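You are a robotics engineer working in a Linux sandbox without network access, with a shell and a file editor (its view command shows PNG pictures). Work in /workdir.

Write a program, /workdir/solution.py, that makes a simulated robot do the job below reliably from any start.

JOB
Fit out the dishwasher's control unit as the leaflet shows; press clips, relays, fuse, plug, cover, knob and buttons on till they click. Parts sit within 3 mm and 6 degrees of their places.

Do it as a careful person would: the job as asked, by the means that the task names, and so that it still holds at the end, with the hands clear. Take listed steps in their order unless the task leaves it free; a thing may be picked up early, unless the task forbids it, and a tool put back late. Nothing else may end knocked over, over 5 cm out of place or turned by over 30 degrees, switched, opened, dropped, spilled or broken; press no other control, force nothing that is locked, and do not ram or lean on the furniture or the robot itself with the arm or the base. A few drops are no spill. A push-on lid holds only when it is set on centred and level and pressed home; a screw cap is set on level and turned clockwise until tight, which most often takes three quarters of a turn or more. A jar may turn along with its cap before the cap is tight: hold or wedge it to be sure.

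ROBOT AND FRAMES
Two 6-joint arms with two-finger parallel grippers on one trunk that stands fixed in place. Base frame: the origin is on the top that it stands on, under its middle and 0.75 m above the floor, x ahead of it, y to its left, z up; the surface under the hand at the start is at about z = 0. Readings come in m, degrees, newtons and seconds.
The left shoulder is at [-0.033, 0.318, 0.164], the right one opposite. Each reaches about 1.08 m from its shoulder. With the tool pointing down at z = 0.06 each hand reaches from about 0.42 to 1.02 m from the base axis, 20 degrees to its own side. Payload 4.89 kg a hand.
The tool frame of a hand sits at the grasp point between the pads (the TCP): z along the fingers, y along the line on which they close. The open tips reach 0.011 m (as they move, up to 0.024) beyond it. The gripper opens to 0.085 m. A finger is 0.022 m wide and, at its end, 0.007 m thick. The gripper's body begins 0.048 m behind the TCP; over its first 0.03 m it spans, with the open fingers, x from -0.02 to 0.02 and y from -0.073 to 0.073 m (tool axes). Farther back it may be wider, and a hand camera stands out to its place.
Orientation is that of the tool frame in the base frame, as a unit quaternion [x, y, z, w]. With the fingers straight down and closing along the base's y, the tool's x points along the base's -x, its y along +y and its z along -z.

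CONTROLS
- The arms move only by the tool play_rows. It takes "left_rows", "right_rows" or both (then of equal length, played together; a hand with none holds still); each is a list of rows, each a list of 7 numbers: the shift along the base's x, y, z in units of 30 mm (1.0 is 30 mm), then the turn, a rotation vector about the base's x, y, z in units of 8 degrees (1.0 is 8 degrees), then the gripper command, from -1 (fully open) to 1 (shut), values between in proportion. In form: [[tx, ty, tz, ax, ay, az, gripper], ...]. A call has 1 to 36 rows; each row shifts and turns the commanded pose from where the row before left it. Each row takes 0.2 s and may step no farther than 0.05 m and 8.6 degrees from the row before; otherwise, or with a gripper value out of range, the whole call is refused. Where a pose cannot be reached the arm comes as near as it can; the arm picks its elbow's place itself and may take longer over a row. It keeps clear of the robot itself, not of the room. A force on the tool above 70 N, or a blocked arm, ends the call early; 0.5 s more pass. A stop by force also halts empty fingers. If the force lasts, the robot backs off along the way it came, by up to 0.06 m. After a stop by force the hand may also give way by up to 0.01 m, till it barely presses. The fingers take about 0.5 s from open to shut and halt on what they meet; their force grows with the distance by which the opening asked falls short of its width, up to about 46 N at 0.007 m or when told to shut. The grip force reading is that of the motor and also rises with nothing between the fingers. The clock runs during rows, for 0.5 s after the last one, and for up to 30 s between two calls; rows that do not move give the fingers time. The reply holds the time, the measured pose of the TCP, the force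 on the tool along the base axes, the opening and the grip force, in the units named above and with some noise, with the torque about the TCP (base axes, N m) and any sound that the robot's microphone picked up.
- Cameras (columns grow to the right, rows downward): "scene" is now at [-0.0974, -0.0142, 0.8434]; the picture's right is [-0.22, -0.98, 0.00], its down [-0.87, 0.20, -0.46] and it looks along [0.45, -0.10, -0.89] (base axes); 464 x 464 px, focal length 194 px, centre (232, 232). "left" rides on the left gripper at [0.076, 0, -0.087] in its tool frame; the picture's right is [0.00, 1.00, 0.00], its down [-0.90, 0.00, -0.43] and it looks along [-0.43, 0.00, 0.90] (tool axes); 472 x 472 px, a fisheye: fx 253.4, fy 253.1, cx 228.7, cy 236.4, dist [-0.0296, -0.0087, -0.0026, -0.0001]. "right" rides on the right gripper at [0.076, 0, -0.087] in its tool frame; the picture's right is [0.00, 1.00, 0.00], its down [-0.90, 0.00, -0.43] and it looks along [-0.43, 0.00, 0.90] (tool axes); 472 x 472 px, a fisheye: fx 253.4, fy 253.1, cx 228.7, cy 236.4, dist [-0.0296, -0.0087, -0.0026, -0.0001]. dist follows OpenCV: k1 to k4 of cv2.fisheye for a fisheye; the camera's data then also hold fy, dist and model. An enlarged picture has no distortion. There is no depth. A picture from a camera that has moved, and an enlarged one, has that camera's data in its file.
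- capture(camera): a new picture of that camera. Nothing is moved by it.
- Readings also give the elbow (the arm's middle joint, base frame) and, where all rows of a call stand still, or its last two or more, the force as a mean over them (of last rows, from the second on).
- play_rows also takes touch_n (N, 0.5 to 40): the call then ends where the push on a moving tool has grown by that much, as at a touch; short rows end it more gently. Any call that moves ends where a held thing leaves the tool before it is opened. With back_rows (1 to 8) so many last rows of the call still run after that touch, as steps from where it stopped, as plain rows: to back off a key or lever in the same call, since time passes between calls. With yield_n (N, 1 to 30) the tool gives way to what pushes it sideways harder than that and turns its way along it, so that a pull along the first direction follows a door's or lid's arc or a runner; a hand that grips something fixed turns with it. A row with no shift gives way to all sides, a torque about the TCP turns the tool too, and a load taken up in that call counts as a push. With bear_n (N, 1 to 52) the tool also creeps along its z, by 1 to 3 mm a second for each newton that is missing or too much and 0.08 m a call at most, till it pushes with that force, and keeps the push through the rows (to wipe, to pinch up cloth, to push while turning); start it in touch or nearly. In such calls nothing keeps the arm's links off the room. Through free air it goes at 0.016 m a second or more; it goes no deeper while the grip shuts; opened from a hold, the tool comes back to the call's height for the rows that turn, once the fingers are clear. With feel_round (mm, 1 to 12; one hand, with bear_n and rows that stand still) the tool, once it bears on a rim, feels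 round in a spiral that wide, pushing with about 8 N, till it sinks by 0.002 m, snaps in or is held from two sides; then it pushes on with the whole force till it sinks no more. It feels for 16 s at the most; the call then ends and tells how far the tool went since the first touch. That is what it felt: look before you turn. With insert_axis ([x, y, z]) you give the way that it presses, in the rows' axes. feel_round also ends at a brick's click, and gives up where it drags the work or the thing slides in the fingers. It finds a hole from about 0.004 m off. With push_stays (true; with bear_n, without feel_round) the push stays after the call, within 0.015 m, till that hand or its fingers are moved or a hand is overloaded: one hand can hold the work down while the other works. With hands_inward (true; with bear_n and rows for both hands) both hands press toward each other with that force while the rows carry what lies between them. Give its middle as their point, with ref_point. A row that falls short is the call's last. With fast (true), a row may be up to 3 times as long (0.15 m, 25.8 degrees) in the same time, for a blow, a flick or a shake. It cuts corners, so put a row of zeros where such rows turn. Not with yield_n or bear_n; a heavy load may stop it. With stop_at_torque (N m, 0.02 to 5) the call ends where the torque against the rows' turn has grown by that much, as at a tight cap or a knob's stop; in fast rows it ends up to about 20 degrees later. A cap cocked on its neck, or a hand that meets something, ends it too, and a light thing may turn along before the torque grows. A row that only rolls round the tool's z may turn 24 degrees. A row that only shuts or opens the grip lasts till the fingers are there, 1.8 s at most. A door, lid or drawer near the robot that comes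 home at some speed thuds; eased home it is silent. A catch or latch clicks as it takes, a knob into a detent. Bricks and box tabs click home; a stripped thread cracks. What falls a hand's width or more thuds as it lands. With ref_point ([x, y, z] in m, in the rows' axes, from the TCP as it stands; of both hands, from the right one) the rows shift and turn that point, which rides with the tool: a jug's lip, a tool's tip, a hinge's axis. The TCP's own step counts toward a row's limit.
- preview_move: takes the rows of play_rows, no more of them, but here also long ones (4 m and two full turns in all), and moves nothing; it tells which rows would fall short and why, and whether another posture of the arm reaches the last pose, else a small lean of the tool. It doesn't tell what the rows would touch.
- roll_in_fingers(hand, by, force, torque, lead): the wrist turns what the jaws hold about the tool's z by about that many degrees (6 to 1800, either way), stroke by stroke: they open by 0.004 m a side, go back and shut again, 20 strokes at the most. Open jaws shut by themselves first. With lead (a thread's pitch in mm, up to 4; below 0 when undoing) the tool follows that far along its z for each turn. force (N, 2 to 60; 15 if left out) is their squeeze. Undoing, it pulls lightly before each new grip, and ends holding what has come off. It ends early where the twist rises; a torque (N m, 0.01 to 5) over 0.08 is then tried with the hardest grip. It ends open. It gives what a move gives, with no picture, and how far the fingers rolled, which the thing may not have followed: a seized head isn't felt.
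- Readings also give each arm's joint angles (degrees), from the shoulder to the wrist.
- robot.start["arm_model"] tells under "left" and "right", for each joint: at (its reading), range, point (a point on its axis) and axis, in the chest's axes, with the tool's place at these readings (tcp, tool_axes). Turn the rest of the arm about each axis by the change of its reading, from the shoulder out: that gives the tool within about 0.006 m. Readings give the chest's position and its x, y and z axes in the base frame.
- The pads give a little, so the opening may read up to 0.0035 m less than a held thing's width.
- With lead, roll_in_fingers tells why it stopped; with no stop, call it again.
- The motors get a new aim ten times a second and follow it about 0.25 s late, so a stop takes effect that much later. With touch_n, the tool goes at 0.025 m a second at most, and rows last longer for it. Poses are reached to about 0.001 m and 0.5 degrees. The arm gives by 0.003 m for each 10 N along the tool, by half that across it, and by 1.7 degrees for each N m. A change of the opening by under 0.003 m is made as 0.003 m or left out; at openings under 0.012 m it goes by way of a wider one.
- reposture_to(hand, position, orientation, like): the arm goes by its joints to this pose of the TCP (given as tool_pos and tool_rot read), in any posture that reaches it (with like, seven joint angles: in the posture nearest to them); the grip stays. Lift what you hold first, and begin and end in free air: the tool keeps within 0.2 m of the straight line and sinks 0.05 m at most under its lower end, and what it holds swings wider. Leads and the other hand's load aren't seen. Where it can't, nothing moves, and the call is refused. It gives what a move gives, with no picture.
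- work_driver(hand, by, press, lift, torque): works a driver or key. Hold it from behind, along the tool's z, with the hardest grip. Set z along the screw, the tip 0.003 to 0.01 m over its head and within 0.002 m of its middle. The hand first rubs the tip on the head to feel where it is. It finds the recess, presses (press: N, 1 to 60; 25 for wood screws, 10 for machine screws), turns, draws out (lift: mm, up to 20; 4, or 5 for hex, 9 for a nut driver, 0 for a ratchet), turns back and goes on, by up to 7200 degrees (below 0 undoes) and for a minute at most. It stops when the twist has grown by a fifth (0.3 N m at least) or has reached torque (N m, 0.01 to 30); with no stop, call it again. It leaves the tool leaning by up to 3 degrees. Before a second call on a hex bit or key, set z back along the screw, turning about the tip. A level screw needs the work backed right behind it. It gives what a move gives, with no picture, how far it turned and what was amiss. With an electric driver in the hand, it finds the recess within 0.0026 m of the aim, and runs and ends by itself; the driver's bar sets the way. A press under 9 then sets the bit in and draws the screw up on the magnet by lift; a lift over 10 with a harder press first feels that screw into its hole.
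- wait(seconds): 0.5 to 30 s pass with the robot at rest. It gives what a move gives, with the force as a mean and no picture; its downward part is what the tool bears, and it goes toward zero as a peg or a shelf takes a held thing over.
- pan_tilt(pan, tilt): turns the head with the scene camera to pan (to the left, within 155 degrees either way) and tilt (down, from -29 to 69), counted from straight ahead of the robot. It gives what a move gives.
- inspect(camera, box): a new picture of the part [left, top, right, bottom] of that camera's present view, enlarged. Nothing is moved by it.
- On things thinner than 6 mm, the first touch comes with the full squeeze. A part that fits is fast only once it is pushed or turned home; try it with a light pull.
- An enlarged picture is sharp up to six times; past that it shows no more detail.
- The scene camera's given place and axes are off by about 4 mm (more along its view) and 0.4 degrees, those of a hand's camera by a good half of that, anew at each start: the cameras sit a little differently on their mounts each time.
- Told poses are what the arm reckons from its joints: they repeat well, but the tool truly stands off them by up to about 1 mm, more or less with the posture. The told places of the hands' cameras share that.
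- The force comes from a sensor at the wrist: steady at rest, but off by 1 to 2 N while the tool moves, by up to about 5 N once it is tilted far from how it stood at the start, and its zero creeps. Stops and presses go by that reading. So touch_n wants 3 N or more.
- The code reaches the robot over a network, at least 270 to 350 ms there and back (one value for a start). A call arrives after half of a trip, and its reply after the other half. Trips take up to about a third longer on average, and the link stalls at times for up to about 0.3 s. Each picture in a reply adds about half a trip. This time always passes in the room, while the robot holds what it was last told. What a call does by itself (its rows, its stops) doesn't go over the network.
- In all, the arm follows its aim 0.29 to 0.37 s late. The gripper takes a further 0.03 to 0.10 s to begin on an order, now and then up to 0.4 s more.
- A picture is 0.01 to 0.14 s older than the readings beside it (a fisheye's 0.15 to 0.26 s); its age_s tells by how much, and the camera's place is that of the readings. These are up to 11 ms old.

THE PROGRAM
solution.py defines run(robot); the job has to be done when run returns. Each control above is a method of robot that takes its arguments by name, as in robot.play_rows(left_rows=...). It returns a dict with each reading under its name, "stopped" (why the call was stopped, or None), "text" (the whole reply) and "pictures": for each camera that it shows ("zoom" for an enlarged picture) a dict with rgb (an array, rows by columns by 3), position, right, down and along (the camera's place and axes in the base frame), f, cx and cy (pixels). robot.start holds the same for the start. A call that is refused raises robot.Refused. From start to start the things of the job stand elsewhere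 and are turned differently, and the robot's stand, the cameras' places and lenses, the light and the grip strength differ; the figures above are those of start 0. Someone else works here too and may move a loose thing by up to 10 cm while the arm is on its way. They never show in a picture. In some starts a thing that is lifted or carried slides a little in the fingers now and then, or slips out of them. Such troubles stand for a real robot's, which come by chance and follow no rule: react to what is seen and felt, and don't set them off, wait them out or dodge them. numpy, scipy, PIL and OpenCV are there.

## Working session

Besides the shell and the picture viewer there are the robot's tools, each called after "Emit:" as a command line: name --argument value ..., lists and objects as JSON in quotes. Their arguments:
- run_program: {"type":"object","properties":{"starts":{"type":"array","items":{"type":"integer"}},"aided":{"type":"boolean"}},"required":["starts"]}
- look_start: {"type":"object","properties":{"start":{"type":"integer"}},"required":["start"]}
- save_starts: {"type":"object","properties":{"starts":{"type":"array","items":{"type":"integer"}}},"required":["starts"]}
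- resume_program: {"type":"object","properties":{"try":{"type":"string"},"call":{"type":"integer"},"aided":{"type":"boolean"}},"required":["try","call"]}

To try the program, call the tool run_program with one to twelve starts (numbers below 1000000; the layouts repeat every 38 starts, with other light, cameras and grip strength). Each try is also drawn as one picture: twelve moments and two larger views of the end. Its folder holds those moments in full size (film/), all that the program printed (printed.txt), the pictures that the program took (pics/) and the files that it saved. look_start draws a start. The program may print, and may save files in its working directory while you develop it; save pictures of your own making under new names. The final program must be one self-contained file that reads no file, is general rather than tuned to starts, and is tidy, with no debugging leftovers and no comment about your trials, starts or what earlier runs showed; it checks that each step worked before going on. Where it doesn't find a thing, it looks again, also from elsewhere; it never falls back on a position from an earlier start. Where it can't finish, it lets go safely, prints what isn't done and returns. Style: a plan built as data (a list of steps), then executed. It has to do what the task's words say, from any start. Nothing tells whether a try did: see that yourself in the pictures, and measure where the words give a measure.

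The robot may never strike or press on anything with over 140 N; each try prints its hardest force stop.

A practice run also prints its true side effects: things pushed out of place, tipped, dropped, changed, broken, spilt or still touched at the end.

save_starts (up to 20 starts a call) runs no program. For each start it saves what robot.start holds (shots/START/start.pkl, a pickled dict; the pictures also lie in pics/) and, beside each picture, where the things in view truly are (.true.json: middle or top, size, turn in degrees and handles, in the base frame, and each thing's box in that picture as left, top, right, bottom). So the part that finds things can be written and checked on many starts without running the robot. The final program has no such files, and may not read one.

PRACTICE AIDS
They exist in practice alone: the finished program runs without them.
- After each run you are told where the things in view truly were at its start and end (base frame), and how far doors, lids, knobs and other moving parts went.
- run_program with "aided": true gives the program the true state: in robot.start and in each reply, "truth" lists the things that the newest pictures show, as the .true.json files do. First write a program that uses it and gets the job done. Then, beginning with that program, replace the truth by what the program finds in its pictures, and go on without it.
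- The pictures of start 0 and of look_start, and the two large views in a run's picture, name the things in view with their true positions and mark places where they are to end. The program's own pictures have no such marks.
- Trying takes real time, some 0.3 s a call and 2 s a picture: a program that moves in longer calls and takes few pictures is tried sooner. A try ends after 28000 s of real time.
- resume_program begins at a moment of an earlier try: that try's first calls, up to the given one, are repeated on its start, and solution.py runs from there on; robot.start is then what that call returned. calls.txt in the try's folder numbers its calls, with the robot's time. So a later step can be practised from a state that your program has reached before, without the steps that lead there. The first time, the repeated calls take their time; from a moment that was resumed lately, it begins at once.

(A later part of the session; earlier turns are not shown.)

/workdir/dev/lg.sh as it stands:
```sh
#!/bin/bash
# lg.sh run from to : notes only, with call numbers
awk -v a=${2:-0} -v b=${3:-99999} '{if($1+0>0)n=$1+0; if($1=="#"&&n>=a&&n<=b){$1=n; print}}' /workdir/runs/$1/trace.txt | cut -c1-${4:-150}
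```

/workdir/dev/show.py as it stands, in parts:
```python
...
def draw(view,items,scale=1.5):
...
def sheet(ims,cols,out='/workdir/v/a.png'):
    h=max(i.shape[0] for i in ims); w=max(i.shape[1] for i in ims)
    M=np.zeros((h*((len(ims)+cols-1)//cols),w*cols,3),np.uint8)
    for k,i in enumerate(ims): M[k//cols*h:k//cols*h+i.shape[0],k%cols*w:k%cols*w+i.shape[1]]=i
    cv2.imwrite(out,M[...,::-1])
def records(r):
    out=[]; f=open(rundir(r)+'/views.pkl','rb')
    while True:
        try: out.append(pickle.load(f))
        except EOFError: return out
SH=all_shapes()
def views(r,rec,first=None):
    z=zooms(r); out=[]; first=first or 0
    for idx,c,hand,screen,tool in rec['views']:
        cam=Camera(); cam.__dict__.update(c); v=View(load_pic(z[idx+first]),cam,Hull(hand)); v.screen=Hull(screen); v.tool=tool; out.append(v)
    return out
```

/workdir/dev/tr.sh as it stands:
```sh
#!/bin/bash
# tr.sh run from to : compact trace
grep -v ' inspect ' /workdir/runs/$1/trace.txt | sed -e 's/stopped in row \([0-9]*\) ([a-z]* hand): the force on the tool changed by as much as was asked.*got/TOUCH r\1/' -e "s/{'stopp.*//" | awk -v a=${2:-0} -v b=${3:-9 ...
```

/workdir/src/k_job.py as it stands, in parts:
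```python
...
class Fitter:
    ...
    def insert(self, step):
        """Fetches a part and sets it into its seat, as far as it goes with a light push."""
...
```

Emit:
run_program --starts '[20,40,43,44,47,48,49,50]' --aided true

```text
start 20: the program ran to its end; ended at 1165 s after 615 calls; force stops 0; side effects: none; picture: runs/026_start20/film.png
truly, at the start (base frame, m): control housing middle [0.268, -0.12, 0.028], turned -90.0 degrees; circuit card middle [0.27, 0.11, 0.044], turned -90.0 degrees; white clip middle [0.435, -0.425, 0.007], turned 45.0 degrees; white clip middle [0.398, -0.393, 0.016], turned -160.0 degrees; blue relay middle [0.372, 0.187, 0.018], turned -69.0 degrees; blue relay middle [0.463, -0.01, 0.009], turned -38.0 degrees; orange relay middle [0.449, 0.034, 0.011], turned 126.0 degrees; fuse middle [0.425, -0.064, 0.016], turned 172.0 degrees; coding plug middle [0.385, -0.128, 0.023], turned -90.0 degrees; control cover middle [0.268, -0.375, 0.036], turned -90.0 degrees; program knob middle [0.385, -0.21, 0.019], turned -90.0 degrees; green button middle [0.385, -0.28, 0.017], turned -90.0 degrees; red button middle [0.439, -0.138, 0.009], turned -91.0 degrees; control unit leaflet middle [0.61, -0.141, 0.133], turned -91.0 degrees; teal napkin middle [0.419, -0.606, 0.019], its own corners [[0.491, -0.614, 0.002], [0.465, -0.687, 0.001], [0.424, -0.636, 0.049], [0.442, -0.522, 0.001]], 26% lying open; control unit parts board middle [0.31, -0.13, 0.009], turned -90.0 degrees
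truly, at the end (base frame, m): control housing middle [0.268, -0.12, 0.028], turned -90.0 degrees; circuit card middle [0.267, -0.137, 0.051], turned -90.0 degrees; white clip middle [0.311, -0.211, 0.035], turned 43.0 degrees; white clip middle [0.224, -0.063, 0.034], turned -161.0 degrees; blue relay middle [0.3, -0.079, 0.041], turned -90.0 degrees; blue relay middle [0.299, -0.118, 0.041], turned -90.0 degrees; orange relay middle [0.299, -0.159, 0.043], turned 90.0 degrees; fuse middle [0.26, -0.079, 0.04], turned -91.0 degrees; coding plug middle [0.271, -0.197, 0.039], turned -90.0 degrees; control cover middle [0.268, -0.12, 0.056], turned -90.0 degrees; program knob middle [0.229, -0.107, 0.078], turned -91.0 degrees; green button middle [0.229, -0.155, 0.075], turned -89.0 degrees; red button middle [0.229, -0.189, 0.075], turned 42.0 degrees; teal napkin middle [0.419, -0.606, 0.019], its own corners [[0.491, -0.614, 0.002], [0.465, -0.687, 0.001], [0.424, -0.636, 0.049], [0.442, -0.522, 0.001]], 26% lying open; green shorts middle [0.502, 0.379, 0.031], its own corners (two of the hem, then the upper outer ends) [[0.543, 0.425, 0.001], [0.436, 0.405, 0.001], [0.424, 0.394, 0.034], [0.499, 0.484, 0.002]], the middle of its top edge [0.422, 0.344, 0.057], 22% lying open
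193 first blue relay: the first blue relay is not where it was
END red button True cpu96 rss 312

start 40: the program ran to its end; ended at 595 s after 354 calls; force stops 0; side effects: none; picture: runs/026_start40/film.png
truly, at the start (base frame, m): control housing middle [0.22, -0.07, 0.026], turned 28.0 degrees; circuit card middle [0.262, 0.136, 0.042], turned 8.0 degrees; white clip middle [0.357, -0.418, 0.016], turned -19.0 degrees; white clip middle [0.399, -0.433, 0.016], turned -7.0 degrees; blue relay middle [0.385, 0.12, 0.025], turned -90.0 degrees; blue relay middle [0.471, 0.059, 0.009], turned 12.0 degrees; orange relay middle [0.417, -0.166, 0.02], turned -83.0 degrees; fuse middle [0.465, 0.013, 0.007], turned -86.0 degrees; coding plug middle [0.385, -0.128, 0.023], turned -90.0 degrees; control cover middle [0.268, -0.375, 0.036], turned -90.0 degrees; program knob middle [0.385, -0.21, 0.019], turned -90.0 degrees; green button middle [0.385, -0.28, 0.017], turned -90.0 degrees; red button middle [0.44, -0.111, 0.008], turned 16.0 degrees; control unit leaflet middle [0.578, -0.24, 0.133], turned -86.0 degrees; control unit parts board middle [0.31, -0.13, 0.009], turned -90.0 degrees; teal napkin middle [0.42, -0.605, 0.019], its own corners [[0.491, -0.613, 0.002], [0.465, -0.687, 0.001], [0.424, -0.636, 0.049], [0.442, -0.522, 0.001]], 26% lying open
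truly, at the end (base frame, m): control housing middle [0.27, -0.12, 0.028], turned -90.0 degrees; circuit card middle [0.27, -0.136, 0.051], turned -90.0 degrees; white clip middle [0.226, -0.062, 0.034], turned -15.0 degrees; white clip middle [0.313, -0.211, 0.034], turned -3.0 degrees; blue relay middle [0.302, -0.079, 0.041], turned -90.0 degrees; blue relay middle [0.265, 0.368, 0.014], turned -39.0 degrees; orange relay middle [0.417, -0.166, 0.02], turned -83.0 degrees; fuse middle [0.465, 0.013, 0.007], turned -86.0 degrees; coding plug middle [0.385, -0.128, 0.023], turned -90.0 degrees; control cover middle [0.268, -0.375, 0.036], turned -90.0 degrees; program knob middle [0.385, -0.21, 0.019], turned -90.0 degrees; green button middle [0.385, -0.28, 0.017], turned -90.0 degrees; red button middle [0.44, -0.111, 0.008], turned 16.0 degrees; teal napkin middle [0.42, -0.605, 0.019], its own corners [[0.491, -0.613, 0.002], [0.465, -0.687, 0.001], [0.424, -0.636, 0.049], [0.442, -0.522, 0.001]], 26% lying open; green shorts middle [0.502, 0.379, 0.031], its own corners (two of the hem, then the upper outer ends) [[0.542, 0.425, 0.001], [0.436, 0.406, 0.001], [0.424, 0.394, 0.034], [0.499, 0.484, 0.002]], the middle of its top edge [0.422, 0.344, 0.057], 22% lying open
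243 second blue relay: the second blue relay slipped out
306 second blue relay: no hand can take the second blue relay
329 second blue relay: no hand can take the second blue relay
352 second blue relay: no hand can take the second blue relay
END second blue relay False cpu109 rss 312

start 43: the program ran to its end; ended at 1106 s after 617 calls; force stops 0; side effects: none; picture: runs/026_start43/film.png
truly, at the start (base frame, m): control housing middle [0.268, -0.12, 0.028], turned -90.0 degrees; circuit card middle [0.214, 0.11, 0.043], turned -69.0 degrees; white clip middle [0.42, -0.432, 0.016], turned 145.0 degrees; white clip middle [0.355, -0.443, 0.016], turned -159.0 degrees; blue relay middle [0.399, 0.182, 0.018], turned -75.0 degrees; blue relay middle [0.452, -0.088, 0.009], turned 141.0 degrees; orange relay middle [0.441, -0.219, 0.013], turned 112.0 degrees; fuse middle [0.452, -0.168, 0.007], turned -23.0 degrees; coding plug middle [0.385, -0.128, 0.023], turned -90.0 degrees; control cover middle [0.268, -0.375, 0.036], turned -90.0 degrees; program knob middle [0.385, -0.21, 0.019], turned -90.0 degrees; green button middle [0.385, -0.28, 0.017], turned -90.0 degrees; red button middle [0.459, -0.348, 0.008], turned -161.0 degrees; control unit leaflet middle [0.598, -0.115, 0.133], turned -92.0 degrees; teal napkin middle [0.419, -0.606, 0.019], its own corners [[0.491, -0.614, 0.002], [0.465, -0.687, 0.001], [0.424, -0.636, 0.049], [0.442, -0.522, 0.001]], 26% lying open; control unit parts board middle [0.31, -0.13, 0.009], turned -90.0 degrees
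truly, at the end (base frame, m): control housing middle [0.268, -0.12, 0.028], turned -90.0 degrees; circuit card middle [0.268, -0.137, 0.051], turned -90.0 degrees; white clip middle [0.312, -0.211, 0.034], turned 138.0 degrees; white clip middle [0.224, -0.063, 0.034], turned -158.0 degrees; blue relay middle [0.3, -0.117, 0.041], turned -90.0 degrees; blue relay middle [0.3, -0.079, 0.041], turned -90.0 degrees; orange relay middle [0.3, -0.159, 0.043], turned -90.0 degrees; fuse middle [0.26, -0.079, 0.04], turned -90.0 degrees; coding plug middle [0.272, -0.197, 0.039], turned -90.0 degrees; control cover middle [0.268, -0.12, 0.056], turned -90.0 degrees; program knob middle [0.23, -0.107, 0.078], turned -90.0 degrees; green button middle [0.23, -0.155, 0.075], turned -89.0 degrees; red button middle [0.23, -0.189, 0.075], turned -158.0 degrees; teal napkin middle [0.419, -0.606, 0.019], its own corners [[0.491, -0.614, 0.002], [0.465, -0.687, 0.001], [0.424, -0.636, 0.049], [0.442, -0.522, 0.001]], 26% lying open; green shorts middle [0.502, 0.379, 0.031], its own corners (two of the hem, then the upper outer ends) [[0.543, 0.425, 0.001], [0.436, 0.405, 0.001], [0.424, 0.394, 0.034], [0.499, 0.484, 0.002]], the middle of its top edge [0.422, 0.344, 0.057], 22% lying open
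86 card: the card slipped out
332 orange relay: the orange relay slipped out
464 cover: the cover slipped out
END red button True cpu88 rss 302

start 44: the program ran to its end; ended at 372 s after 192 calls; force stops 0; side effects: none; picture: runs/026_start44/film.png
truly, at the start (base frame, m): control housing middle [0.222, -0.07, 0.028], turned 85.0 degrees; circuit card middle [0.215, 0.171, 0.042], turned 169.0 degrees; white clip middle [0.35, -0.383, 0.016], turned -94.0 degrees; white clip middle [0.351, -0.437, 0.016], turned -35.0 degrees; blue relay middle [0.341, 0.112, 0.018], turned -176.0 degrees; blue relay middle [0.327, 0.057, 0.018], turned 151.0 degrees; orange relay middle [0.469, 0.075, 0.011], turned 73.0 degrees; fuse middle [0.464, -0.059, 0.007], turned 25.0 degrees; coding plug middle [0.377, -0.131, 0.023], turned -90.0 degrees; control cover middle [0.261, -0.379, 0.036], turned -90.0 degrees; program knob middle [0.378, -0.213, 0.019], turned -90.0 degrees; green button middle [0.378, -0.283, 0.017], turned -90.0 degrees; red button middle [0.459, -0.224, 0.008], turned -71.0 degrees; control unit leaflet middle [0.602, -0.208, 0.133], turned -89.0 degrees; teal napkin middle [0.419, -0.606, 0.019], its own corners [[0.491, -0.614, 0.002], [0.465, -0.687, 0.001], [0.424, -0.636, 0.049], [0.442, -0.522, 0.001]], 26% lying open; control unit parts board middle [0.302, -0.134, 0.009], turned -90.0 degrees
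truly, at the end (base frame, m): control housing middle [0.26, -0.123, 0.028], turned -90.0 degrees; circuit card middle [0.26, -0.14, 0.051], turned -90.0 degrees; white clip middle [0.216, -0.065, 0.034], turned -99.0 degrees; white clip middle [0.388, -0.373, 0.016], turned -38.0 degrees; blue relay middle [0.341, 0.112, 0.018], turned -176.0 degrees; blue relay middle [0.327, 0.057, 0.018], turned 151.0 degrees; orange relay middle [0.469, 0.075, 0.011], turned 73.0 degrees; fuse middle [0.464, -0.059, 0.007], turned 25.0 degrees; coding plug middle [0.377, -0.131, 0.023], turned -90.0 degrees; control cover middle [0.261, -0.379, 0.036], turned -90.0 degrees; program knob middle [0.378, -0.213, 0.019], turned -90.0 degrees; green button middle [0.378, -0.283, 0.017], turned -90.0 degrees; red button middle [0.459, -0.224, 0.008], turned -71.0 degrees; teal napkin middle [0.419, -0.606, 0.019], its own corners [[0.491, -0.614, 0.002], [0.465, -0.687, 0.001], [0.424, -0.636, 0.049], [0.442, -0.522, 0.001]], 26% lying open; green shorts middle [0.502, 0.379, 0.031], its own corners (two of the hem, then the upper outer ends) [[0.543, 0.425, 0.001], [0.436, 0.405, 0.001], [0.424, 0.394, 0.034], [0.499, 0.484, 0.002]], the middle of its top edge [0.422, 0.344, 0.057], 22% lying open
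166 second clip: the second clip is not where it was
190 second clip: no hand can take the second clip
190 second clip: no hand can take the second clip
190 second clip: no hand can take the second clip
END second clip False cpu87 rss 313

start 47: the program ran to its end; ended at 912 s after 515 calls; force stops 0; side effects: none; picture: runs/026_start47/film.png
truly, at the start (base frame, m): control housing middle [0.268, -0.07, 0.028], turned -90.0 degrees; circuit card middle [0.243, 0.164, 0.044], turned -66.0 degrees; white clip middle [0.418, -0.308, 0.016], turned -67.0 degrees; white clip middle [0.382, -0.349, 0.016], turned -90.0 degrees; blue relay middle [0.385, 0.17, 0.025], turned -90.0 degrees; blue relay middle [0.35, 0.115, 0.018], turned -57.0 degrees; orange relay middle [0.472, 0.014, 0.011], turned 110.0 degrees; fuse middle [0.456, -0.054, 0.007], turned 35.0 degrees; coding plug middle [0.385, -0.078, 0.023], turned -90.0 degrees; control cover middle [0.268, -0.325, 0.036], turned -90.0 degrees; program knob middle [0.385, -0.16, 0.019], turned -90.0 degrees; green button middle [0.385, -0.23, 0.017], turned -90.0 degrees; red button middle [0.47, -0.284, 0.008], turned 3.0 degrees; control unit leaflet middle [0.6, -0.08, 0.133], turned -90.0 degrees; teal napkin middle [0.419, -0.556, 0.019], its own corners [[0.491, -0.564, 0.002], [0.465, -0.637, 0.001], [0.424, -0.586, 0.049], [0.442, -0.472, 0.001]], 26% lying open; control unit parts board middle [0.31, -0.08, 0.009], turned -90.0 degrees
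truly, at the end (base frame, m): control housing middle [0.268, -0.07, 0.028], turned -90.0 degrees; circuit card middle [0.267, -0.087, 0.051], turned -90.0 degrees; white clip middle [0.311, -0.161, 0.034], turned -62.0 degrees; white clip middle [0.224, -0.013, 0.034], turned -98.0 degrees; blue relay middle [0.299, -0.067, 0.041], turned -90.0 degrees; blue relay middle [0.299, -0.029, 0.041], turned -90.0 degrees; orange relay middle [0.299, -0.109, 0.043], turned -90.0 degrees; fuse middle [0.259, -0.029, 0.04], turned -90.0 degrees; coding plug middle [0.271, -0.147, 0.04], turned -90.0 degrees; control cover middle [0.268, -0.07, 0.056], turned -90.0 degrees; program knob middle [0.229, -0.057, 0.078], turned -92.0 degrees; green button middle [0.229, -0.105, 0.075], turned -90.0 degrees; red button middle [0.229, -0.139, 0.075], turned 5.0 degrees; teal napkin middle [0.419, -0.556, 0.019], its own corners [[0.491, -0.564, 0.002], [0.465, -0.637, 0.001], [0.424, -0.586, 0.049], [0.442, -0.472, 0.001]], 26% lying open; green shorts middle [0.502, 0.429, 0.031], its own corners (two of the hem, then the upper outer ends) [[0.543, 0.475, 0.001], [0.436, 0.455, 0.001], [0.424, 0.444, 0.034], [0.499, 0.534, 0.002]], the middle of its top edge [0.422, 0.394, 0.057], 22% lying open
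END red button True cpu73 rss 301

start 48: the program ran to its end; ended at 1029 s after 553 calls; force stops 0; side effects: none; picture: runs/026_start48/film.png
truly, at the start (base frame, m): control housing middle [0.19, -0.124, 0.028], turned 118.0 degrees; circuit card middle [0.205, 0.179, 0.041], turned 159.0 degrees; white clip middle [0.391, -0.41, 0.016], turned -113.0 degrees; white clip middle [0.363, -0.446, 0.016], turned 125.0 degrees; blue relay middle [0.346, 0.094, 0.018], turned -74.0 degrees; blue relay middle [0.469, -0.031, 0.009], turned -17.0 degrees; orange relay middle [0.456, 0.022, 0.011], turned -39.0 degrees; fuse middle [0.469, -0.213, 0.007], turned 110.0 degrees; coding plug middle [0.385, -0.128, 0.023], turned -90.0 degrees; control cover middle [0.268, -0.375, 0.036], turned -90.0 degrees; program knob middle [0.385, -0.21, 0.019], turned -90.0 degrees; green button middle [0.385, -0.28, 0.017], turned -90.0 degrees; red button middle [0.459, -0.274, 0.008], turned 89.0 degrees; control unit leaflet middle [0.614, -0.155, 0.133], turned -86.0 degrees; teal napkin middle [0.419, -0.606, 0.019], its own corners [[0.491, -0.614, 0.002], [0.465, -0.687, 0.001], [0.424, -0.636, 0.049], [0.442, -0.522, 0.001]], 26% lying open; control unit parts board middle [0.31, -0.13, 0.009], turned -90.0 degrees
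truly, at the end (base frame, m): control housing middle [0.268, -0.121, 0.028], turned -90.0 degrees; circuit card middle [0.268, -0.138, 0.051], turned -90.0 degrees; white clip middle [0.224, -0.063, 0.034], turned -117.0 degrees; white clip middle [0.312, -0.212, 0.034], turned 121.0 degrees; blue relay middle [0.3, -0.118, 0.042], turned -90.0 degrees; blue relay middle [0.3, -0.08, 0.042], turned -90.0 degrees; orange relay middle [0.3, -0.16, 0.043], turned -90.0 degrees; fuse middle [0.26, -0.08, 0.04], turned -90.0 degrees; coding plug middle [0.271, -0.198, 0.039], turned -90.0 degrees; control cover middle [0.268, -0.121, 0.056], turned -90.0 degrees; program knob middle [0.23, -0.108, 0.078], turned -90.0 degrees; green button middle [0.23, -0.156, 0.075], turned -88.0 degrees; red button middle [0.23, -0.19, 0.075], turned 92.0 degrees; teal napkin middle [0.419, -0.606, 0.019], its own corners [[0.491, -0.614, 0.002], [0.465, -0.687, 0.001], [0.424, -0.636, 0.049], [0.442, -0.522, 0.001]], 26% lying open; green shorts middle [0.502, 0.379, 0.031], its own corners (two of the hem, then the upper outer ends) [[0.543, 0.425, 0.001], [0.436, 0.405, 0.001], [0.424, 0.394, 0.034], [0.499, 0.484, 0.002]], the middle of its top edge [0.422, 0.344, 0.057], 22% lying open
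END red button True cpu73 rss 308

start 49: the program ran to its end; ended at 973 s after 542 calls; force stops 0; side effects: none; picture: runs/026_start49/film.png
truly, at the start (base frame, m): control housing middle [0.268, -0.07, 0.028], turned -90.0 degrees; circuit card middle [0.24, 0.183, 0.044], turned -13.0 degrees; white clip middle [0.373, -0.352, 0.016], turned 35.0 degrees; white clip middle [0.36, -0.398, 0.016], turned -178.0 degrees; blue relay middle [0.395, 0.216, 0.018], turned -19.0 degrees; blue relay middle [0.47, 0.092, 0.009], turned -128.0 degrees; orange relay middle [0.433, 0.125, 0.017], turned 95.0 degrees; fuse middle [0.439, 0.036, 0.01], turned 50.0 degrees; coding plug middle [0.385, -0.078, 0.023], turned -90.0 degrees; control cover middle [0.268, -0.325, 0.036], turned -90.0 degrees; program knob middle [0.385, -0.16, 0.019], turned -90.0 degrees; green button middle [0.385, -0.23, 0.017], turned -90.0 degrees; red button middle [0.464, -0.124, 0.008], turned 14.0 degrees; control unit leaflet middle [0.627, -0.051, 0.133], turned -90.0 degrees; teal napkin middle [0.42, -0.555, 0.019], its own corners [[0.491, -0.563, 0.002], [0.465, -0.637, 0.001], [0.424, -0.586, 0.049], [0.442, -0.472, 0.001]], 26% lying open; control unit parts board middle [0.31, -0.08, 0.009], turned -90.0 degrees
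truly, at the end (base frame, m): control housing middle [0.268, -0.07, 0.028], turned -90.0 degrees; circuit card middle [0.267, -0.087, 0.051], turned -90.0 degrees; white clip middle [0.224, -0.013, 0.034], turned 29.0 degrees; white clip middle [0.311, -0.162, 0.034], turned 178.0 degrees; blue relay middle [0.299, -0.068, 0.041], turned -90.0 degrees; blue relay middle [0.299, -0.03, 0.041], turned -90.0 degrees; orange relay middle [0.299, -0.11, 0.043], turned 89.0 degrees; fuse middle [0.259, -0.029, 0.04], turned 90.0 degrees; coding plug middle [0.271, -0.147, 0.04], turned -90.0 degrees; control cover middle [0.268, -0.07, 0.056], turned -90.0 degrees; program knob middle [0.229, -0.057, 0.078], turned -88.0 degrees; green button middle [0.229, -0.105, 0.075], turned -89.0 degrees; red button middle [0.229, -0.139, 0.075], turned 16.0 degrees; teal napkin middle [0.42, -0.555, 0.019], its own corners [[0.491, -0.563, 0.002], [0.465, -0.637, 0.001], [0.424, -0.586, 0.049], [0.442, -0.472, 0.001]], 26% lying open; green shorts middle [0.502, 0.429, 0.031], its own corners (two of the hem, then the upper outer ends) [[0.542, 0.475, 0.001], [0.436, 0.456, 0.001], [0.424, 0.444, 0.034], [0.499, 0.534, 0.002]], the middle of its top edge [0.422, 0.394, 0.057], 22% lying open
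END red button True cpu75 rss 307

start 50: the program ran to its end; ended at 991 s after 549 calls; force stops 0; side effects: none; picture: runs/026_start50/film.png
truly, at the start (base frame, m): control housing middle [0.229, -0.089, 0.026], turned 14.0 degrees; circuit card middle [0.225, 0.158, 0.044], turned -22.0 degrees; white clip middle [0.434, -0.39, 0.007], turned -167.0 degrees; white clip middle [0.391, -0.356, 0.016], turned 64.0 degrees; blue relay middle [0.422, 0.18, 0.018], turned -28.0 degrees; blue relay middle [0.336, 0.031, 0.018], turned 156.0 degrees; orange relay middle [0.438, -0.025, 0.014], turned -81.0 degrees; fuse middle [0.433, 0.025, 0.012], turned 90.0 degrees; coding plug middle [0.385, -0.128, 0.023], turned -90.0 degrees; control cover middle [0.268, -0.375, 0.036], turned -90.0 degrees; program knob middle [0.385, -0.21, 0.019], turned -90.0 degrees; green button middle [0.385, -0.28, 0.017], turned -90.0 degrees; red button middle [0.484, -0.06, 0.008], turned -3.0 degrees; control unit leaflet middle [0.617, -0.161, 0.133], turned -93.0 degrees; teal napkin middle [0.419, -0.606, 0.019], its own corners [[0.491, -0.614, 0.002], [0.465, -0.687, 0.001], [0.424, -0.636, 0.049], [0.442, -0.522, 0.001]], 26% lying open; control unit parts board middle [0.31, -0.13, 0.009], turned -90.0 degrees
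truly, at the end (base frame, m): control housing middle [0.267, -0.121, 0.028], turned -90.0 degrees; circuit card middle [0.267, -0.138, 0.051], turned -90.0 degrees; white clip middle [0.311, -0.212, 0.034], turned -171.0 degrees; white clip middle [0.224, -0.063, 0.034], turned 71.0 degrees; blue relay middle [0.299, -0.118, 0.041], turned -90.0 degrees; blue relay middle [0.299, -0.08, 0.041], turned -90.0 degrees; orange relay middle [0.299, -0.16, 0.043], turned -90.0 degrees; fuse middle [0.259, -0.08, 0.04], turned 90.0 degrees; coding plug middle [0.27, -0.198, 0.04], turned -90.0 degrees; control cover middle [0.267, -0.121, 0.056], turned -90.0 degrees; program knob middle [0.229, -0.108, 0.078], turned -90.0 degrees; green button middle [0.229, -0.156, 0.075], turned -89.0 degrees; red button middle [0.229, -0.19, 0.075], turned -2.0 degrees; teal napkin middle [0.419, -0.606, 0.019], its own corners [[0.491, -0.614, 0.002], [0.465, -0.687, 0.001], [0.424, -0.636, 0.049], [0.442, -0.522, 0.001]], 26% lying open; green shorts middle [0.502, 0.379, 0.031], its own corners (two of the hem, then the upper outer ends) [[0.543, 0.425, 0.001], [0.436, 0.405, 0.001], [0.424, 0.394, 0.034], [0.499, 0.484, 0.002]], the middle of its top edge [0.422, 0.344, 0.057], 22% lying open
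END red button True cpu72 rss 312
```

```bash
cd /workdir; for s in 20 43 48; do echo == $s; awk '/^# +move/{m=$4" "$5} /# +pressed/{$1="";$2=""; print m, $0}' runs/026_start$s/trace.txt; done; grep -h "pressed" runs/026_*/trace.txt | awk '{print $3,$4}' | sort | uniq -c; dev/lg.sh 026_start40 225 330 150; dev/lg.sh 026_start44 155 200 150
```

```text
== 20
first clip   True grip calls 3 moved [ 0.3 0.5 -1.3] turned [0.1 0.2 0. ]
second clip   True grip calls 4 moved [-1.1 -0.6 -1. ] turned [-0.3 0.3 -0.1]
first blue   True grip calls 7 moved [-0.6 1.1 -5. ] turned [ 0.4 0.1 -0.6]
second blue   True grip calls 4 moved [-0.6 -0.2 -5.2] turned [0.1 0.4 0. ]
orange relay   True grip calls 4 moved [-0.3 0.2 -4.9] turned [0.2 0.2 0. ]
fuse w13   True grip calls 2 moved [-0.7 -0.9 -1.9] turned [-0.1 -0.1 -0. ]
plug w16   True grip calls 4 moved [-1. -0.1 -3.8] turned [-0. -0.3 -0.3]
cover w28   True poke calls 4 moved [-0.7 -1.2 -1.4] turned [0.2 0.3 0.1]
knob w32   True grip calls 3 moved [-0.8 -0.5 -1.3] turned [ 0.8 -0.2 -0. ]
green button   True grip calls 3 moved [-0.9 -0.8 -1.1] turned [-0.1 0.2 0. ]
red button   True grip calls 4 moved [-1. -0.4 -0.9] turned [-0.2 0. -0. ]
== 43
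first clip   True grip calls 3 moved [-0.2 0.1 -1.2] turned [-0.5 -0.2 -0. ]
second clip   True grip calls 4 moved [-0.7 -0.1 -1.8] turned [-0.2 -0.4 -0.1]
first blue   True grip calls 6 moved [-0.3 -1.2 -4.9] turned [ 0.3 -0.3 0.5]
second blue   True grip calls 6 moved [ 0. 0.4 -5.4] turned [-0.2 -0.3 -0. ]
orange relay   True grip calls 4 moved [-0.2 -0.4 -3.9] turned [0.1 0.4 0. ]
fuse w13   True grip calls 3 moved [-0.1 0.2 -3.6] turned [-0.3 0. -0. ]
plug w16   True grip calls 4 moved [-1.2 -0.4 -5. ] turned [0. 0.7 0.1]
cover w28   True poke calls 3 moved [-0.9 -1.1 -1.1] turned [ 0. -0. -0.1]
knob w32   True grip calls 4 moved [-0.9 -1.1 -0.9] turned [-0.4 -0.1 -0.1]
green button   True grip calls 4 moved [-0.4 0.2 -1. ] turned [-0.2 0.1 0. ]
red button   True grip calls 4 moved [-1. -0.3 -1.2] turned [0. 0.3 0. ]
== 48
first clip   True grip calls 3 moved [-0.3 -0.5 -1. ] turned [-0.2 0.6 0.1]
second clip   True grip calls 3 moved [-0.5 -0.1 -1.3] turned [-0. -0.5 -0. ]
first blue   True grip calls 7 moved [-0.8 -1.1 -5.4] turned [-0.9 1.1 0. ]
second blue   True grip calls 7 moved [-0.9 2.3 -5.6] turned [0.4 0.2 0. ]
orange relay   True grip calls 4 moved [-0.3 0. -5. ] turned [-0.2 -0.1 -0. ]
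fuse w13   True grip calls 4 moved [-0.5 -1. -4.1] turned [-0.2 -0.2 -0. ]
plug w16   True grip calls 3 moved [-0.3 -0.1 -3.1] turned [ 0.1 -0.1 0.1]
cover w28   True poke calls 4 moved [-1.4 -0.8 -1.2] turned [-0.2 0.5 0. ]
knob w32   True grip calls 4 moved [ 0. -0.5 -1.2] turned [-0.4 -0.2 0.1]
green button   True grip calls 4 moved [-0.2 -0.5 -4.8] turned [-0.2 -0.2 0. ]
red button   True grip calls 2 moved [-0.7 -1.1 -0.9] turned [0. 0.2 0. ]
     64 True grip
      6 True poke
232 examine second blue relay 2 [0.84 0.14] err[-0.1, -0.1, -0.5] lean90/90 yaw-0/0.0
232 move l second blue relay w28 o42 lean 30>60 up0 to [356. 200. 9.] 0.2s
238 confirm second blue relay 0.91 err[0.1, -1.0, -0.5] lean90/90 yaw0/0.0
239 short 0.7
243 TROUBLE second blue relay: the second blue relay slipped out
249 examine second blue relay FAILED [0.06 0. ] err[91.5, -167.8, 12.9] lean62/90 yaw-64/-39.0
275 examine second blue relay 2 [0.88 0.23] err[1.3, -0.4, -0.0] lean90/90 yaw-38/-39.0
283 examine card 2 0.82 err[-0.2, -0.5, -0.2] lean0/0 yaw-90/-90.0
306 no move second blue relay 13.3s
306 TROUBLE second blue relay: no hand can take the second blue relay
329 no move second blue relay 13.1s
329 TROUBLE second blue relay: no hand can take the second blue relay
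155 short 6.4
158 pressed True grip calls 2 moved [-0.5 0.1 -1.5] turned [0. 0. 0.]
161 confirm card 0.87 err[0.1, -0.3, -0.2] lean0/0 yaw-90/-90.0
161 confirm first clip 0.92 err[0.2, -0.5, -1.0] lean0/0 yaw-90/-99.0
161 STEP first clip True saved s3 00:50:01 cpu43
161 move r second clip w15 o29 lean 0>0 up0 to [ 303. -215. 32.] 0.4s
166 TROUBLE second clip: the second clip is not where it was
175 examine second clip FAILED [0.31 0.14] err[-36.8, -64.2, -0.0] lean0/0 yaw-90/-38.0
184 examine second clip 3 [0.69 0.01] err[-14.8, 153.9, 5.7] lean90/0 yaw-43/-38.0
190 examine knob 2 [0.8 0.2] err[-0.3, -0.3, -0.0] lean0/0 yaw-90/-90.0
190 no move second clip 10.8s
190 TROUBLE second clip: no hand can take the second clip
190 no move second clip 10.5s
190 TROUBLE second clip: no hand can take the second clip
190 no move second clip 10.6s
190 TROUBLE second clip: no hand can take the second clip
190 STEP second clip False saved s4 00:51:31 cpu87
```

View /workdir/runs/026_start44/film.png

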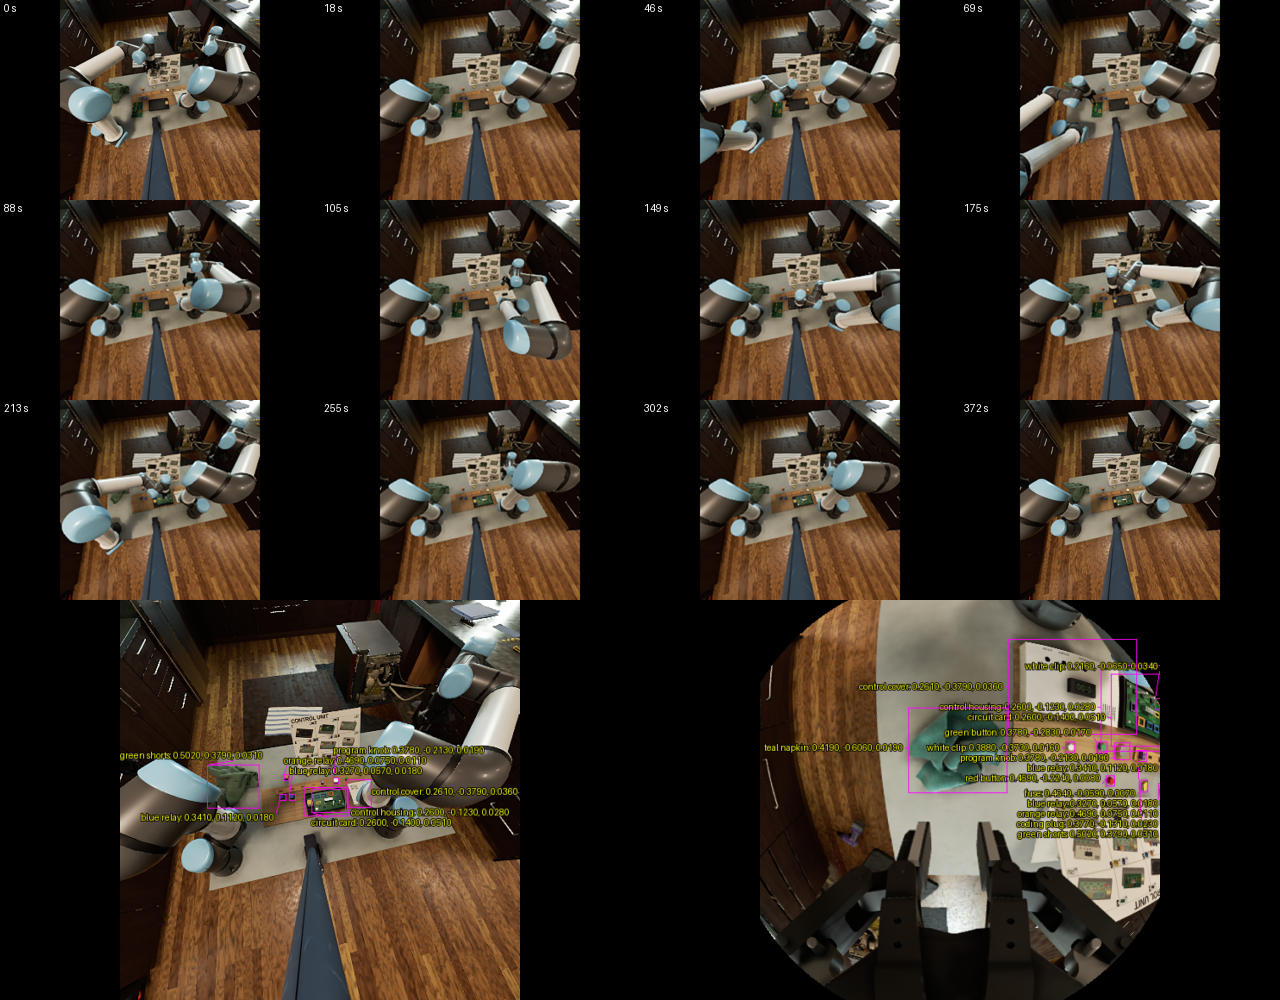

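```bash
cd /workdir && dev/tr.sh 026_start40 239 244 170; dev/tr.sh 026_start40 283 306 260 | awk 'NR%3==1'; cat src/e_search.py; python - <<'E'
import sys; sys.path.insert(0,'/workdir/dev')
from show import *
r='/workdir/runs/026_start44'
R=records(r); ims=[]
rec=[x for x in R if x['n']==184 and x['kind']=='identify'][-1]
for v in views(r,rec): ims.append(draw(v,[(SH['first clip'],rec['res'][0])],1))
sheet(ims,3)
E
```

```text
239 t446.4 l n13 {'touch_n': 5.0} p[356.4, 186.7, 37.4] f[-0.5, -1.3, -0.8] g41.6  
#   short 0.7
240 t448.2 l n3  p[356.4, 186.6, 37.5] f[0.1, -1.1, -0.5] g27.9  
241 t450.3 l n5  p[356.5, 186.6, 87.7] f[-0.1, -1.4, -1.5] g27.9  
243 t454.5 l n29  p[365.5, 187.7, 114.9] f[0.0, -1.0, -1.9] g0.0 stopped in row 14 (left hand): the held thing left the tool; the commanded pose is now the measured one 
# TROUBLE second blue relay: the second blue relay slipped out
284 preview r 'right hand would fall short: row 6, 7, 8, 9, 10 (row 6: the arm would meet the other arm; short by 0.023 m and 7.0 degrees; no clear posture reaches the last pose from here)'
287 preview r 'right hand would fall short: row 9, 10, 11, 12, 13, 14 (row 9: the arm would meet the other arm; short by 0.018 m and 10.0 degrees; no clear posture reaches the last pose from here; it does with the tool turned by [19.0, 23.0, 0.0'
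290 preview r 'right hand would fall short: row 4, 5, 6, 7 (row 4: the arm would meet the other arm; short by 0.088 m and 20.0 degrees; no clear posture reaches the last pose from here)'
293 preview r 'right hand would fall short: row 4, 5, 6, 7, 8 (row 4: the arm would meet the other arm; short by 0.009 m and 2.0 degrees; no clear posture reaches the last pose from here)'
296 preview r 'right hand would fall short: row 3, 4, 5, 6 (row 3: the arm would meet the other arm; short by 0.068 m and 8.0 degrees; no clear posture reaches the last pose from here)'
299 preview r 'right hand would fall short: row 7, 8, 9, 10, 11 (row 7: the arm would meet the other arm; short by 0.027 m and 11.0 degrees; no clear posture reaches the last pose from here; it does with the tool turned by [2.0, 15.0, 0.0] degre'
302 preview r 'right hand would fall short: row 3, 4, 5, 6 (row 3: the arm would meet the other arm; short by 0.032 m and 0.0 degrees; no clear posture reaches the last pose from here)'
305 preview r 'right hand would fall short: row 9, 10, 11, 12, 13, 14 (row 9: the arm would meet the other arm; short by 0.015 m and 8.0 degrees; no clear posture reaches the last pose from here; it does with the tool turned by [2.0, 15.0, 0.0] '
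# TROUBLE second blue relay: no hand can take the second blue relay


# ------------------------------------------------------------------ search

class Evidence:
    """A view's signs, blurred, without the places that other things account for."""

    def __init__(self, view, blur, others):
        self.view, self.scale = view, 0.5 ** np.clip(np.floor(np.log2(blur / 1.2)), 0, 3)
        maps = cv2.resize(view.signs, None, fx=self.scale, fy=self.scale, interpolation=cv2.INTER_AREA)
        self.open = np.ones(maps.shape[:2], np.float32)
        for corners in others:
            pixels = (view.project(corners) + 0.5) * self.scale - 0.5
            if np.all(view.pixel_size(corners) > 0) and np.abs(pixels).max() < 1e4:
                cv2.fillConvexPoly(self.open, cv2.convexHull(np.int32(pixels * 16)), 0, shift=4)
        maps = cv2.GaussianBlur(maps * self.open[..., None], (0, 0), blur * self.scale)
        edges = maps[..., -2:] * np.sqrt(2 * np.pi) * blur
        maps[..., -2:] = edges / np.maximum(np.linalg.norm(edges, axis=2, keepdims=True), 1)
        self.maps = np.pad(np.dstack([maps, np.ones_like(self.open)]), ((1, 1), (1, 1), (0, 0)))

    def cells(self, x, y):
        """The maps' rows and columns for the sight lines (x, y, 1) of the camera."""
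        gain, (left, top) = self.view.focal * self.scale, (self.view.centre + 0.5) * self.scale + 1
        return (np.clip(y * gain + float(top), 0, self.maps.shape[0] - 1).astype(int),
                np.clip(x * gain + float(left), 0, self.maps.shape[1] - 1).astype(int))

    def tally(self, clues, frames):
        """For each pose: the edges' sum and count, and the colours' sum and count."""
        edges, faces = clues
        local = np.float32(inv(self.view.pose) @ frames)
        rot, at = local[:, :3, :3], local[:, :3, 3:]
        eyes = -(at * rot).sum(1)

        def sight_lines(points):
            x, y, z = (rot @ points.T + at).transpose(1, 0, 2)
            return x / np.maximum(z, 0.01), y / np.maximum(z, 0.01)

        def facing(points, normals):
            return eyes @ normals.T - (points * normals).sum(1)

        x, y = sight_lines(edges[:, :3])
        way = rot @ edges[:, 3:6].T
        dx, dy = way[:, 0] - x * way[:, 2], way[:, 1] - y * way[:, 2]
        a, b = facing(edges[:, :3], edges[:, 6:9]), facing(edges[:, :3], edges[:, 9:12])
        cosine, sine, inside = self.maps[..., -3:][self.cells(x, y)].transpose(2, 0, 1)
        weight = np.where(edges[:, 12] > 0, a * b < 0, np.maximum(a, b) > 0) * inside
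        length = dx * dx + dy * dy
        along = (cosine * (dx * dx - dy * dy) + sine * 2 * dx * dy) / (length + 0.05)
        cells = self.cells(*sight_lines(faces[:, :3]))
        share = np.maximum(facing(faces[:, :3], faces[:, 3:6]), 0) / np.linalg.norm(eyes, axis=1, keepdims=True)
        share *= self.maps[..., -1][cells]
        fits = self.maps[(*cells, faces[:, 7].astype(int))]
        return np.array([(along * weight).sum(1), weight.sum(1), (fits * share).sum(1), share.sum(1)])


def rate(shape, frames, views, tolerance, others=()):
    """How well each of many poses fits the views' edges and colours, give or take the tolerance."""
    clues = shape.clues(100 if len(frames) > 20000 else 400)
    middles = frames[:, :3, :3] @ shape.middle + frames[:, :3, 3]
    sums = np.zeros((4, len(frames)))
    for view in views:
        size = np.maximum(view.pixel_size(middles), 1e-6)
        off_centre = np.abs(view.project(middles) - len(view.rgb) / 2).max(1)
        near = np.flatnonzero(off_centre < len(view.rgb) / 2 + 0.5 * shape.radius / size)
        if len(near):
            evidence = Evidence(view, max(tolerance / np.median(size[near]), 0.7), others)
            for batch in np.array_split(near, len(near) // 400 + 1):
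                sums[:, batch] += evidence.tally(clues, frames[batch])
    return sums[0] / (sums[1] + 0.15 * len(clues[0])) + 0.5 * sums[2] / (sums[3] + 0.1 * len(clues[1]))


def best_apart(shape, frames, scores, count, distance, angle):
    """The best poses that are unlike each other."""
    chosen = []
    for frame in frames[np.argsort(-scores)[:count * 60]]:
        if len(chosen) < count and not any(shape.alike(frame, other, distance, angle) for other in chosen):
            chosen.append(frame)
    return np.array(chosen)


def scatter(shape, frames, count, stray, sway):
    """So many random poses about each of the frames; stray and sway go by the base's axes."""
    random = np.random.default_rng(len(frames) + count)
    frames = np.repeat(frames, count, axis=0)
    amount = np.tile(np.linspace(0, 1.3, count), len(frames) // count)[:, None]
    middles = frames[:, :3, :3] @ shape.middle + frames[:, :3, 3] + random.normal(size=(len(frames), 3)) * stray * amount
    spins = Rotation.from_rotvec(random.normal(size=(len(frames), 3)) * sway * amount)
    return frames_of(shape, spins.as_matrix() @ frames[:, :3, :3], middles)


def frames_of(shape, rots, middles):
    """The poses that have these turns and put the shape's middle at these points."""
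    frames = np.tile(np.eye(4), (len(middles), 1, 1))
    frames[:, :3, :3], frames[:, :3, 3] = rots, middles - rots @ shape.middle
    return frames


def spread(shape, turns, middles):
    """The poses that have any of the turns and put the shape's middle at any of the points."""
    return np.vstack([frames_of(shape, frame[None, :3, :3], np.asarray(middles)) for frame in turns])


def judge(shape, frame, views):
    """The share of the shape's visible faces that show their colour."""
    fits = []
    for view in views:
        faces = shape.faces[shape.faces_facing(apply(inv(frame), view.eye))]
        faces = faces[view.shows(apply(frame, faces[:, :3]))]
        column, row = np.rint(view.project(apply(frame, faces[:, :3]))).astype(int).T
        fits += view.signs[row, column, faces[:, 7].astype(int)].tolist()
    return np.mean(fits) if fits else 0.0


def search(shape, frames, views, tolerances, others=(), rise=1.0, keep=16):
    """Narrows many guesses down to a few poses that fit the views, the best first.

    rise tells how freely the poses may leave their height and level on the way.
    """
    for tolerance in np.array(tolerances) * MM:
        sway = min(tolerance / shape.radius * 1.3, 0.25)
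        for again in (True, False):
            scores = rate(shape, frames, views, tolerance, others)
            frames = best_apart(shape, frames, scores, keep, 3 * tolerance, max(12, np.degrees(2 * sway)))
            if again or tolerance > tolerances[-1] * MM:
                frames = scatter(shape, frames, 60, np.array([1, 1, rise]) * tolerance * 0.7,
                                 np.array([rise, rise, 1]) * sway * 0.7)
    return frames


def resting_turns(shape, step):
    """The ways in which a small part can stand or lie, at headings so many degrees apart."""
    headings = [turn('z', angle) for angle in range(0, 360, step)]
    ends, sides = [np.eye(4), turn('x', 180)], [turn('x', 90)]
    if shape.is_round:
        return ends + [heading @ side for heading in headings for side in sides]
    return ([heading @ end for heading in headings[:len(headings) // 2] for end in ends]
            + [heading @ side for heading in headings for side in sides + [turn('y', 90)]])


def identify(shape, guess, views):
    """The pose of a small part that lies near a guess in any way, how well it fits, and by how much it leads."""
    steps = np.arange(-16, 17, 4) * MM
    around = np.array(list(itertools.product(steps, steps, steps[2:-2])))
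    rough = spread(shape, resting_turns(shape, 20), apply(guess, shape.middle) + around)
    rough = rough[np.argsort(-rate(shape, rough, views, 2.5 * MM))[:200]]
    middle = np.median([apply(frame, shape.middle) for frame in rough[:6]], axis=0)
    turns = resting_turns(shape, 15) + [pose(rot=rot) for rot in Rotation.random(300, random_state=0).as_matrix()]
    nudges = np.array(list(itertools.product((-2 * MM, 0, 2 * MM), repeat=3)))
    frames = search(shape, np.vstack([rough, spread(shape, turns, middle + nudges)]), views, (1.6, 1.0), keep=16)
    fits = []

    def best_with(starts):
        for start in starts:
            frame, agree = refine(shape, start, views, (2, 1.6, 1.2, 0.8, 0.6, 0.5))
            fits.append((agree * min(1.0, 0.25 + 2 * judge(shape, frame, views)), frame))
        return max(fits, key=lambda fit: fit[0])

    quality, best = best_with([*frames[:6], guess])
    if quality < 0.85:
        turns = resting_turns(shape, 20) if shape.is_round else [best @ frame for frame in resting_turns(shape, 90)]
        quality, best = best_with(spread(shape, turns, [apply(best, shape.middle)]))
    quality, best = best_with(spread(shape, [best @ turn('x', 180)], [apply(best, shape.middle)]))
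    rival = max((fit[0] for fit in fits if not shape.alike(best, fit[1], 4 * MM, 30)), default=0.0)
    return best, quality, quality - rival


def face_up(shape, up):
    """The direction nearest to this one, in a part's frame, that points up when the part rests on level ground."""
    if shape.is_round:
        return np.sign(up[2]) * Z if abs(up[2]) > 0.7 else unit(up * [1, 1, 0])
    return np.sign(up) * np.eye(3)[np.argmax(np.abs(up))]


def at_rest(shape, frame, views, ground):
    """The nearest pose in which a part rests on a face, on the ground, unless the views speak against it."""
    up, middle = frame[2, :3], apply(frame, shape.middle)[None]
    face = face_up(shape, up)
    rot = Rotation.align_vectors([Z], [frame[:3, :3] @ face])[0].as_matrix() @ frame[:3, :3]
    level = frames_of(shape, rot[None], middle)[0]
    gap = apply(level, shape.corners)[:, 2].min() - ground.heights(middle)[0]
    touches = abs(gap) < 3.2 * MM
    level, agree = refine(shape, shift(z=-gap * touches) @ level, views, (1.6, 1.2, 0.8, 0.6), (0, 0, touches, 1, 1, 0))
    return level if up @ face > 0.98 and agree > refine(shape, frame, views, (1.2, 0.8, 0.6))[1] - 0.07 else frame
```

View /workdir/v/a.png

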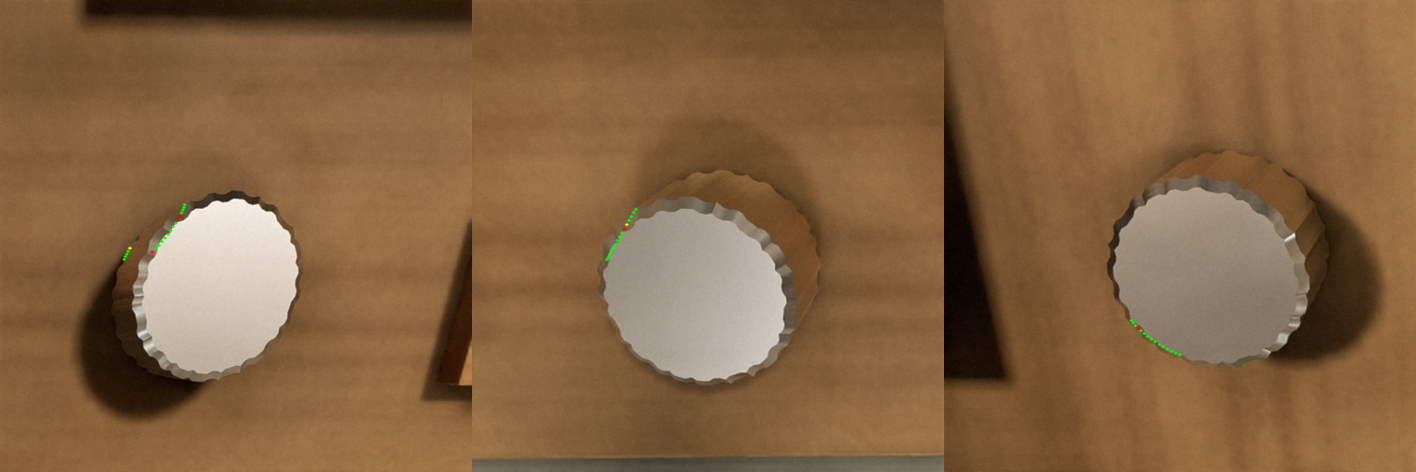

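```bash
cd /workdir && for f in runs/0*/trace.txt; do grep -B4 -A0 "slipped out" $f | grep -v inspect | grep -E "^[0-9]+ t|slipped" | tail -n 12 | sed -e "s/ f\[[^]]*\]//" -e 's/([a-z]* hand): the held thing left.*//' -e "s/{'stop.*//" | cut -c1-110 | sed "s#^#$(basename $(dirname $f)) #"; done
```

```text
025_start3 496 t867.4 r n3  p[385.0, -127.1, 45.8] g16.1  
025_start3 497 t869.3 r n5  p[384.7, -127.4, 95.6] g16.1  
025_start3 499 t871.4 r n8  p[294.8, -182.3, 125.4] g0.0 stopped in row 5 
025_start3 # TROUBLE plug: the plug slipped out
025_start8 553 t1078.7 r n14 {'touch_n': 5.0} p[273.4, -375.4, 72.1] g41.7  
025_start8 554 t1080.5 r n3  p[273.3, -375.3, 72.3] g27.9  
025_start8 555 t1082.4 r n5  p[273.0, -375.1, 122.2] g0.0 stopped in row 5 
025_start8 # TROUBLE cover: the cover slipped out
026_start40 240 t448.2 l n3  p[356.4, 186.6, 37.5] g27.9  
026_start40 241 t450.3 l n5  p[356.5, 186.6, 87.7] g27.9  
026_start40 243 t454.5 l n29  p[365.5, 187.7, 114.9] g0.0 stopped in row 14 
026_start40 # TROUBLE second blue relay: the second blue relay slipped out
026_start43 84 t156.9 l n14 {'touch_n': 5.0} p[205.8, 113.2, 49.8] g28.3  
026_start43 85 t158.9 l n3  p[205.6, 113.3, 49.9] g14.0  
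026_start43 86 t160.4 l n5  p[205.4, 113.2, 100.1] g0.0 stopped in row 5 
026_start43 # TROUBLE card: the card slipped out
026_start43 330 t596.6 r n13 {'touch_n': 5.0} p[404.9, -380.5, 37.2] g42.4  
026_start43 331 t598.4 r n3  p[404.9, -380.5, 37.2] g28.1  
026_start43 332 t600.0 r n5  p[404.6, -380.3, 87.5] g0.0 stopped in row 5 
026_start43 # TROUBLE orange relay: the orange relay slipped out
026_start43 461 t840.4 r n3  p[273.0, -375.2, 72.0] g28.1  
026_start43 462 t842.4 r n5  p[272.6, -375.3, 122.2] g28.1  
026_start43 464 t844.6 r n13  p[273.1, -321.3, 182.1] g0.0 stopped in row 4 
026_start43 # TROUBLE cover: the cover slipped out
```

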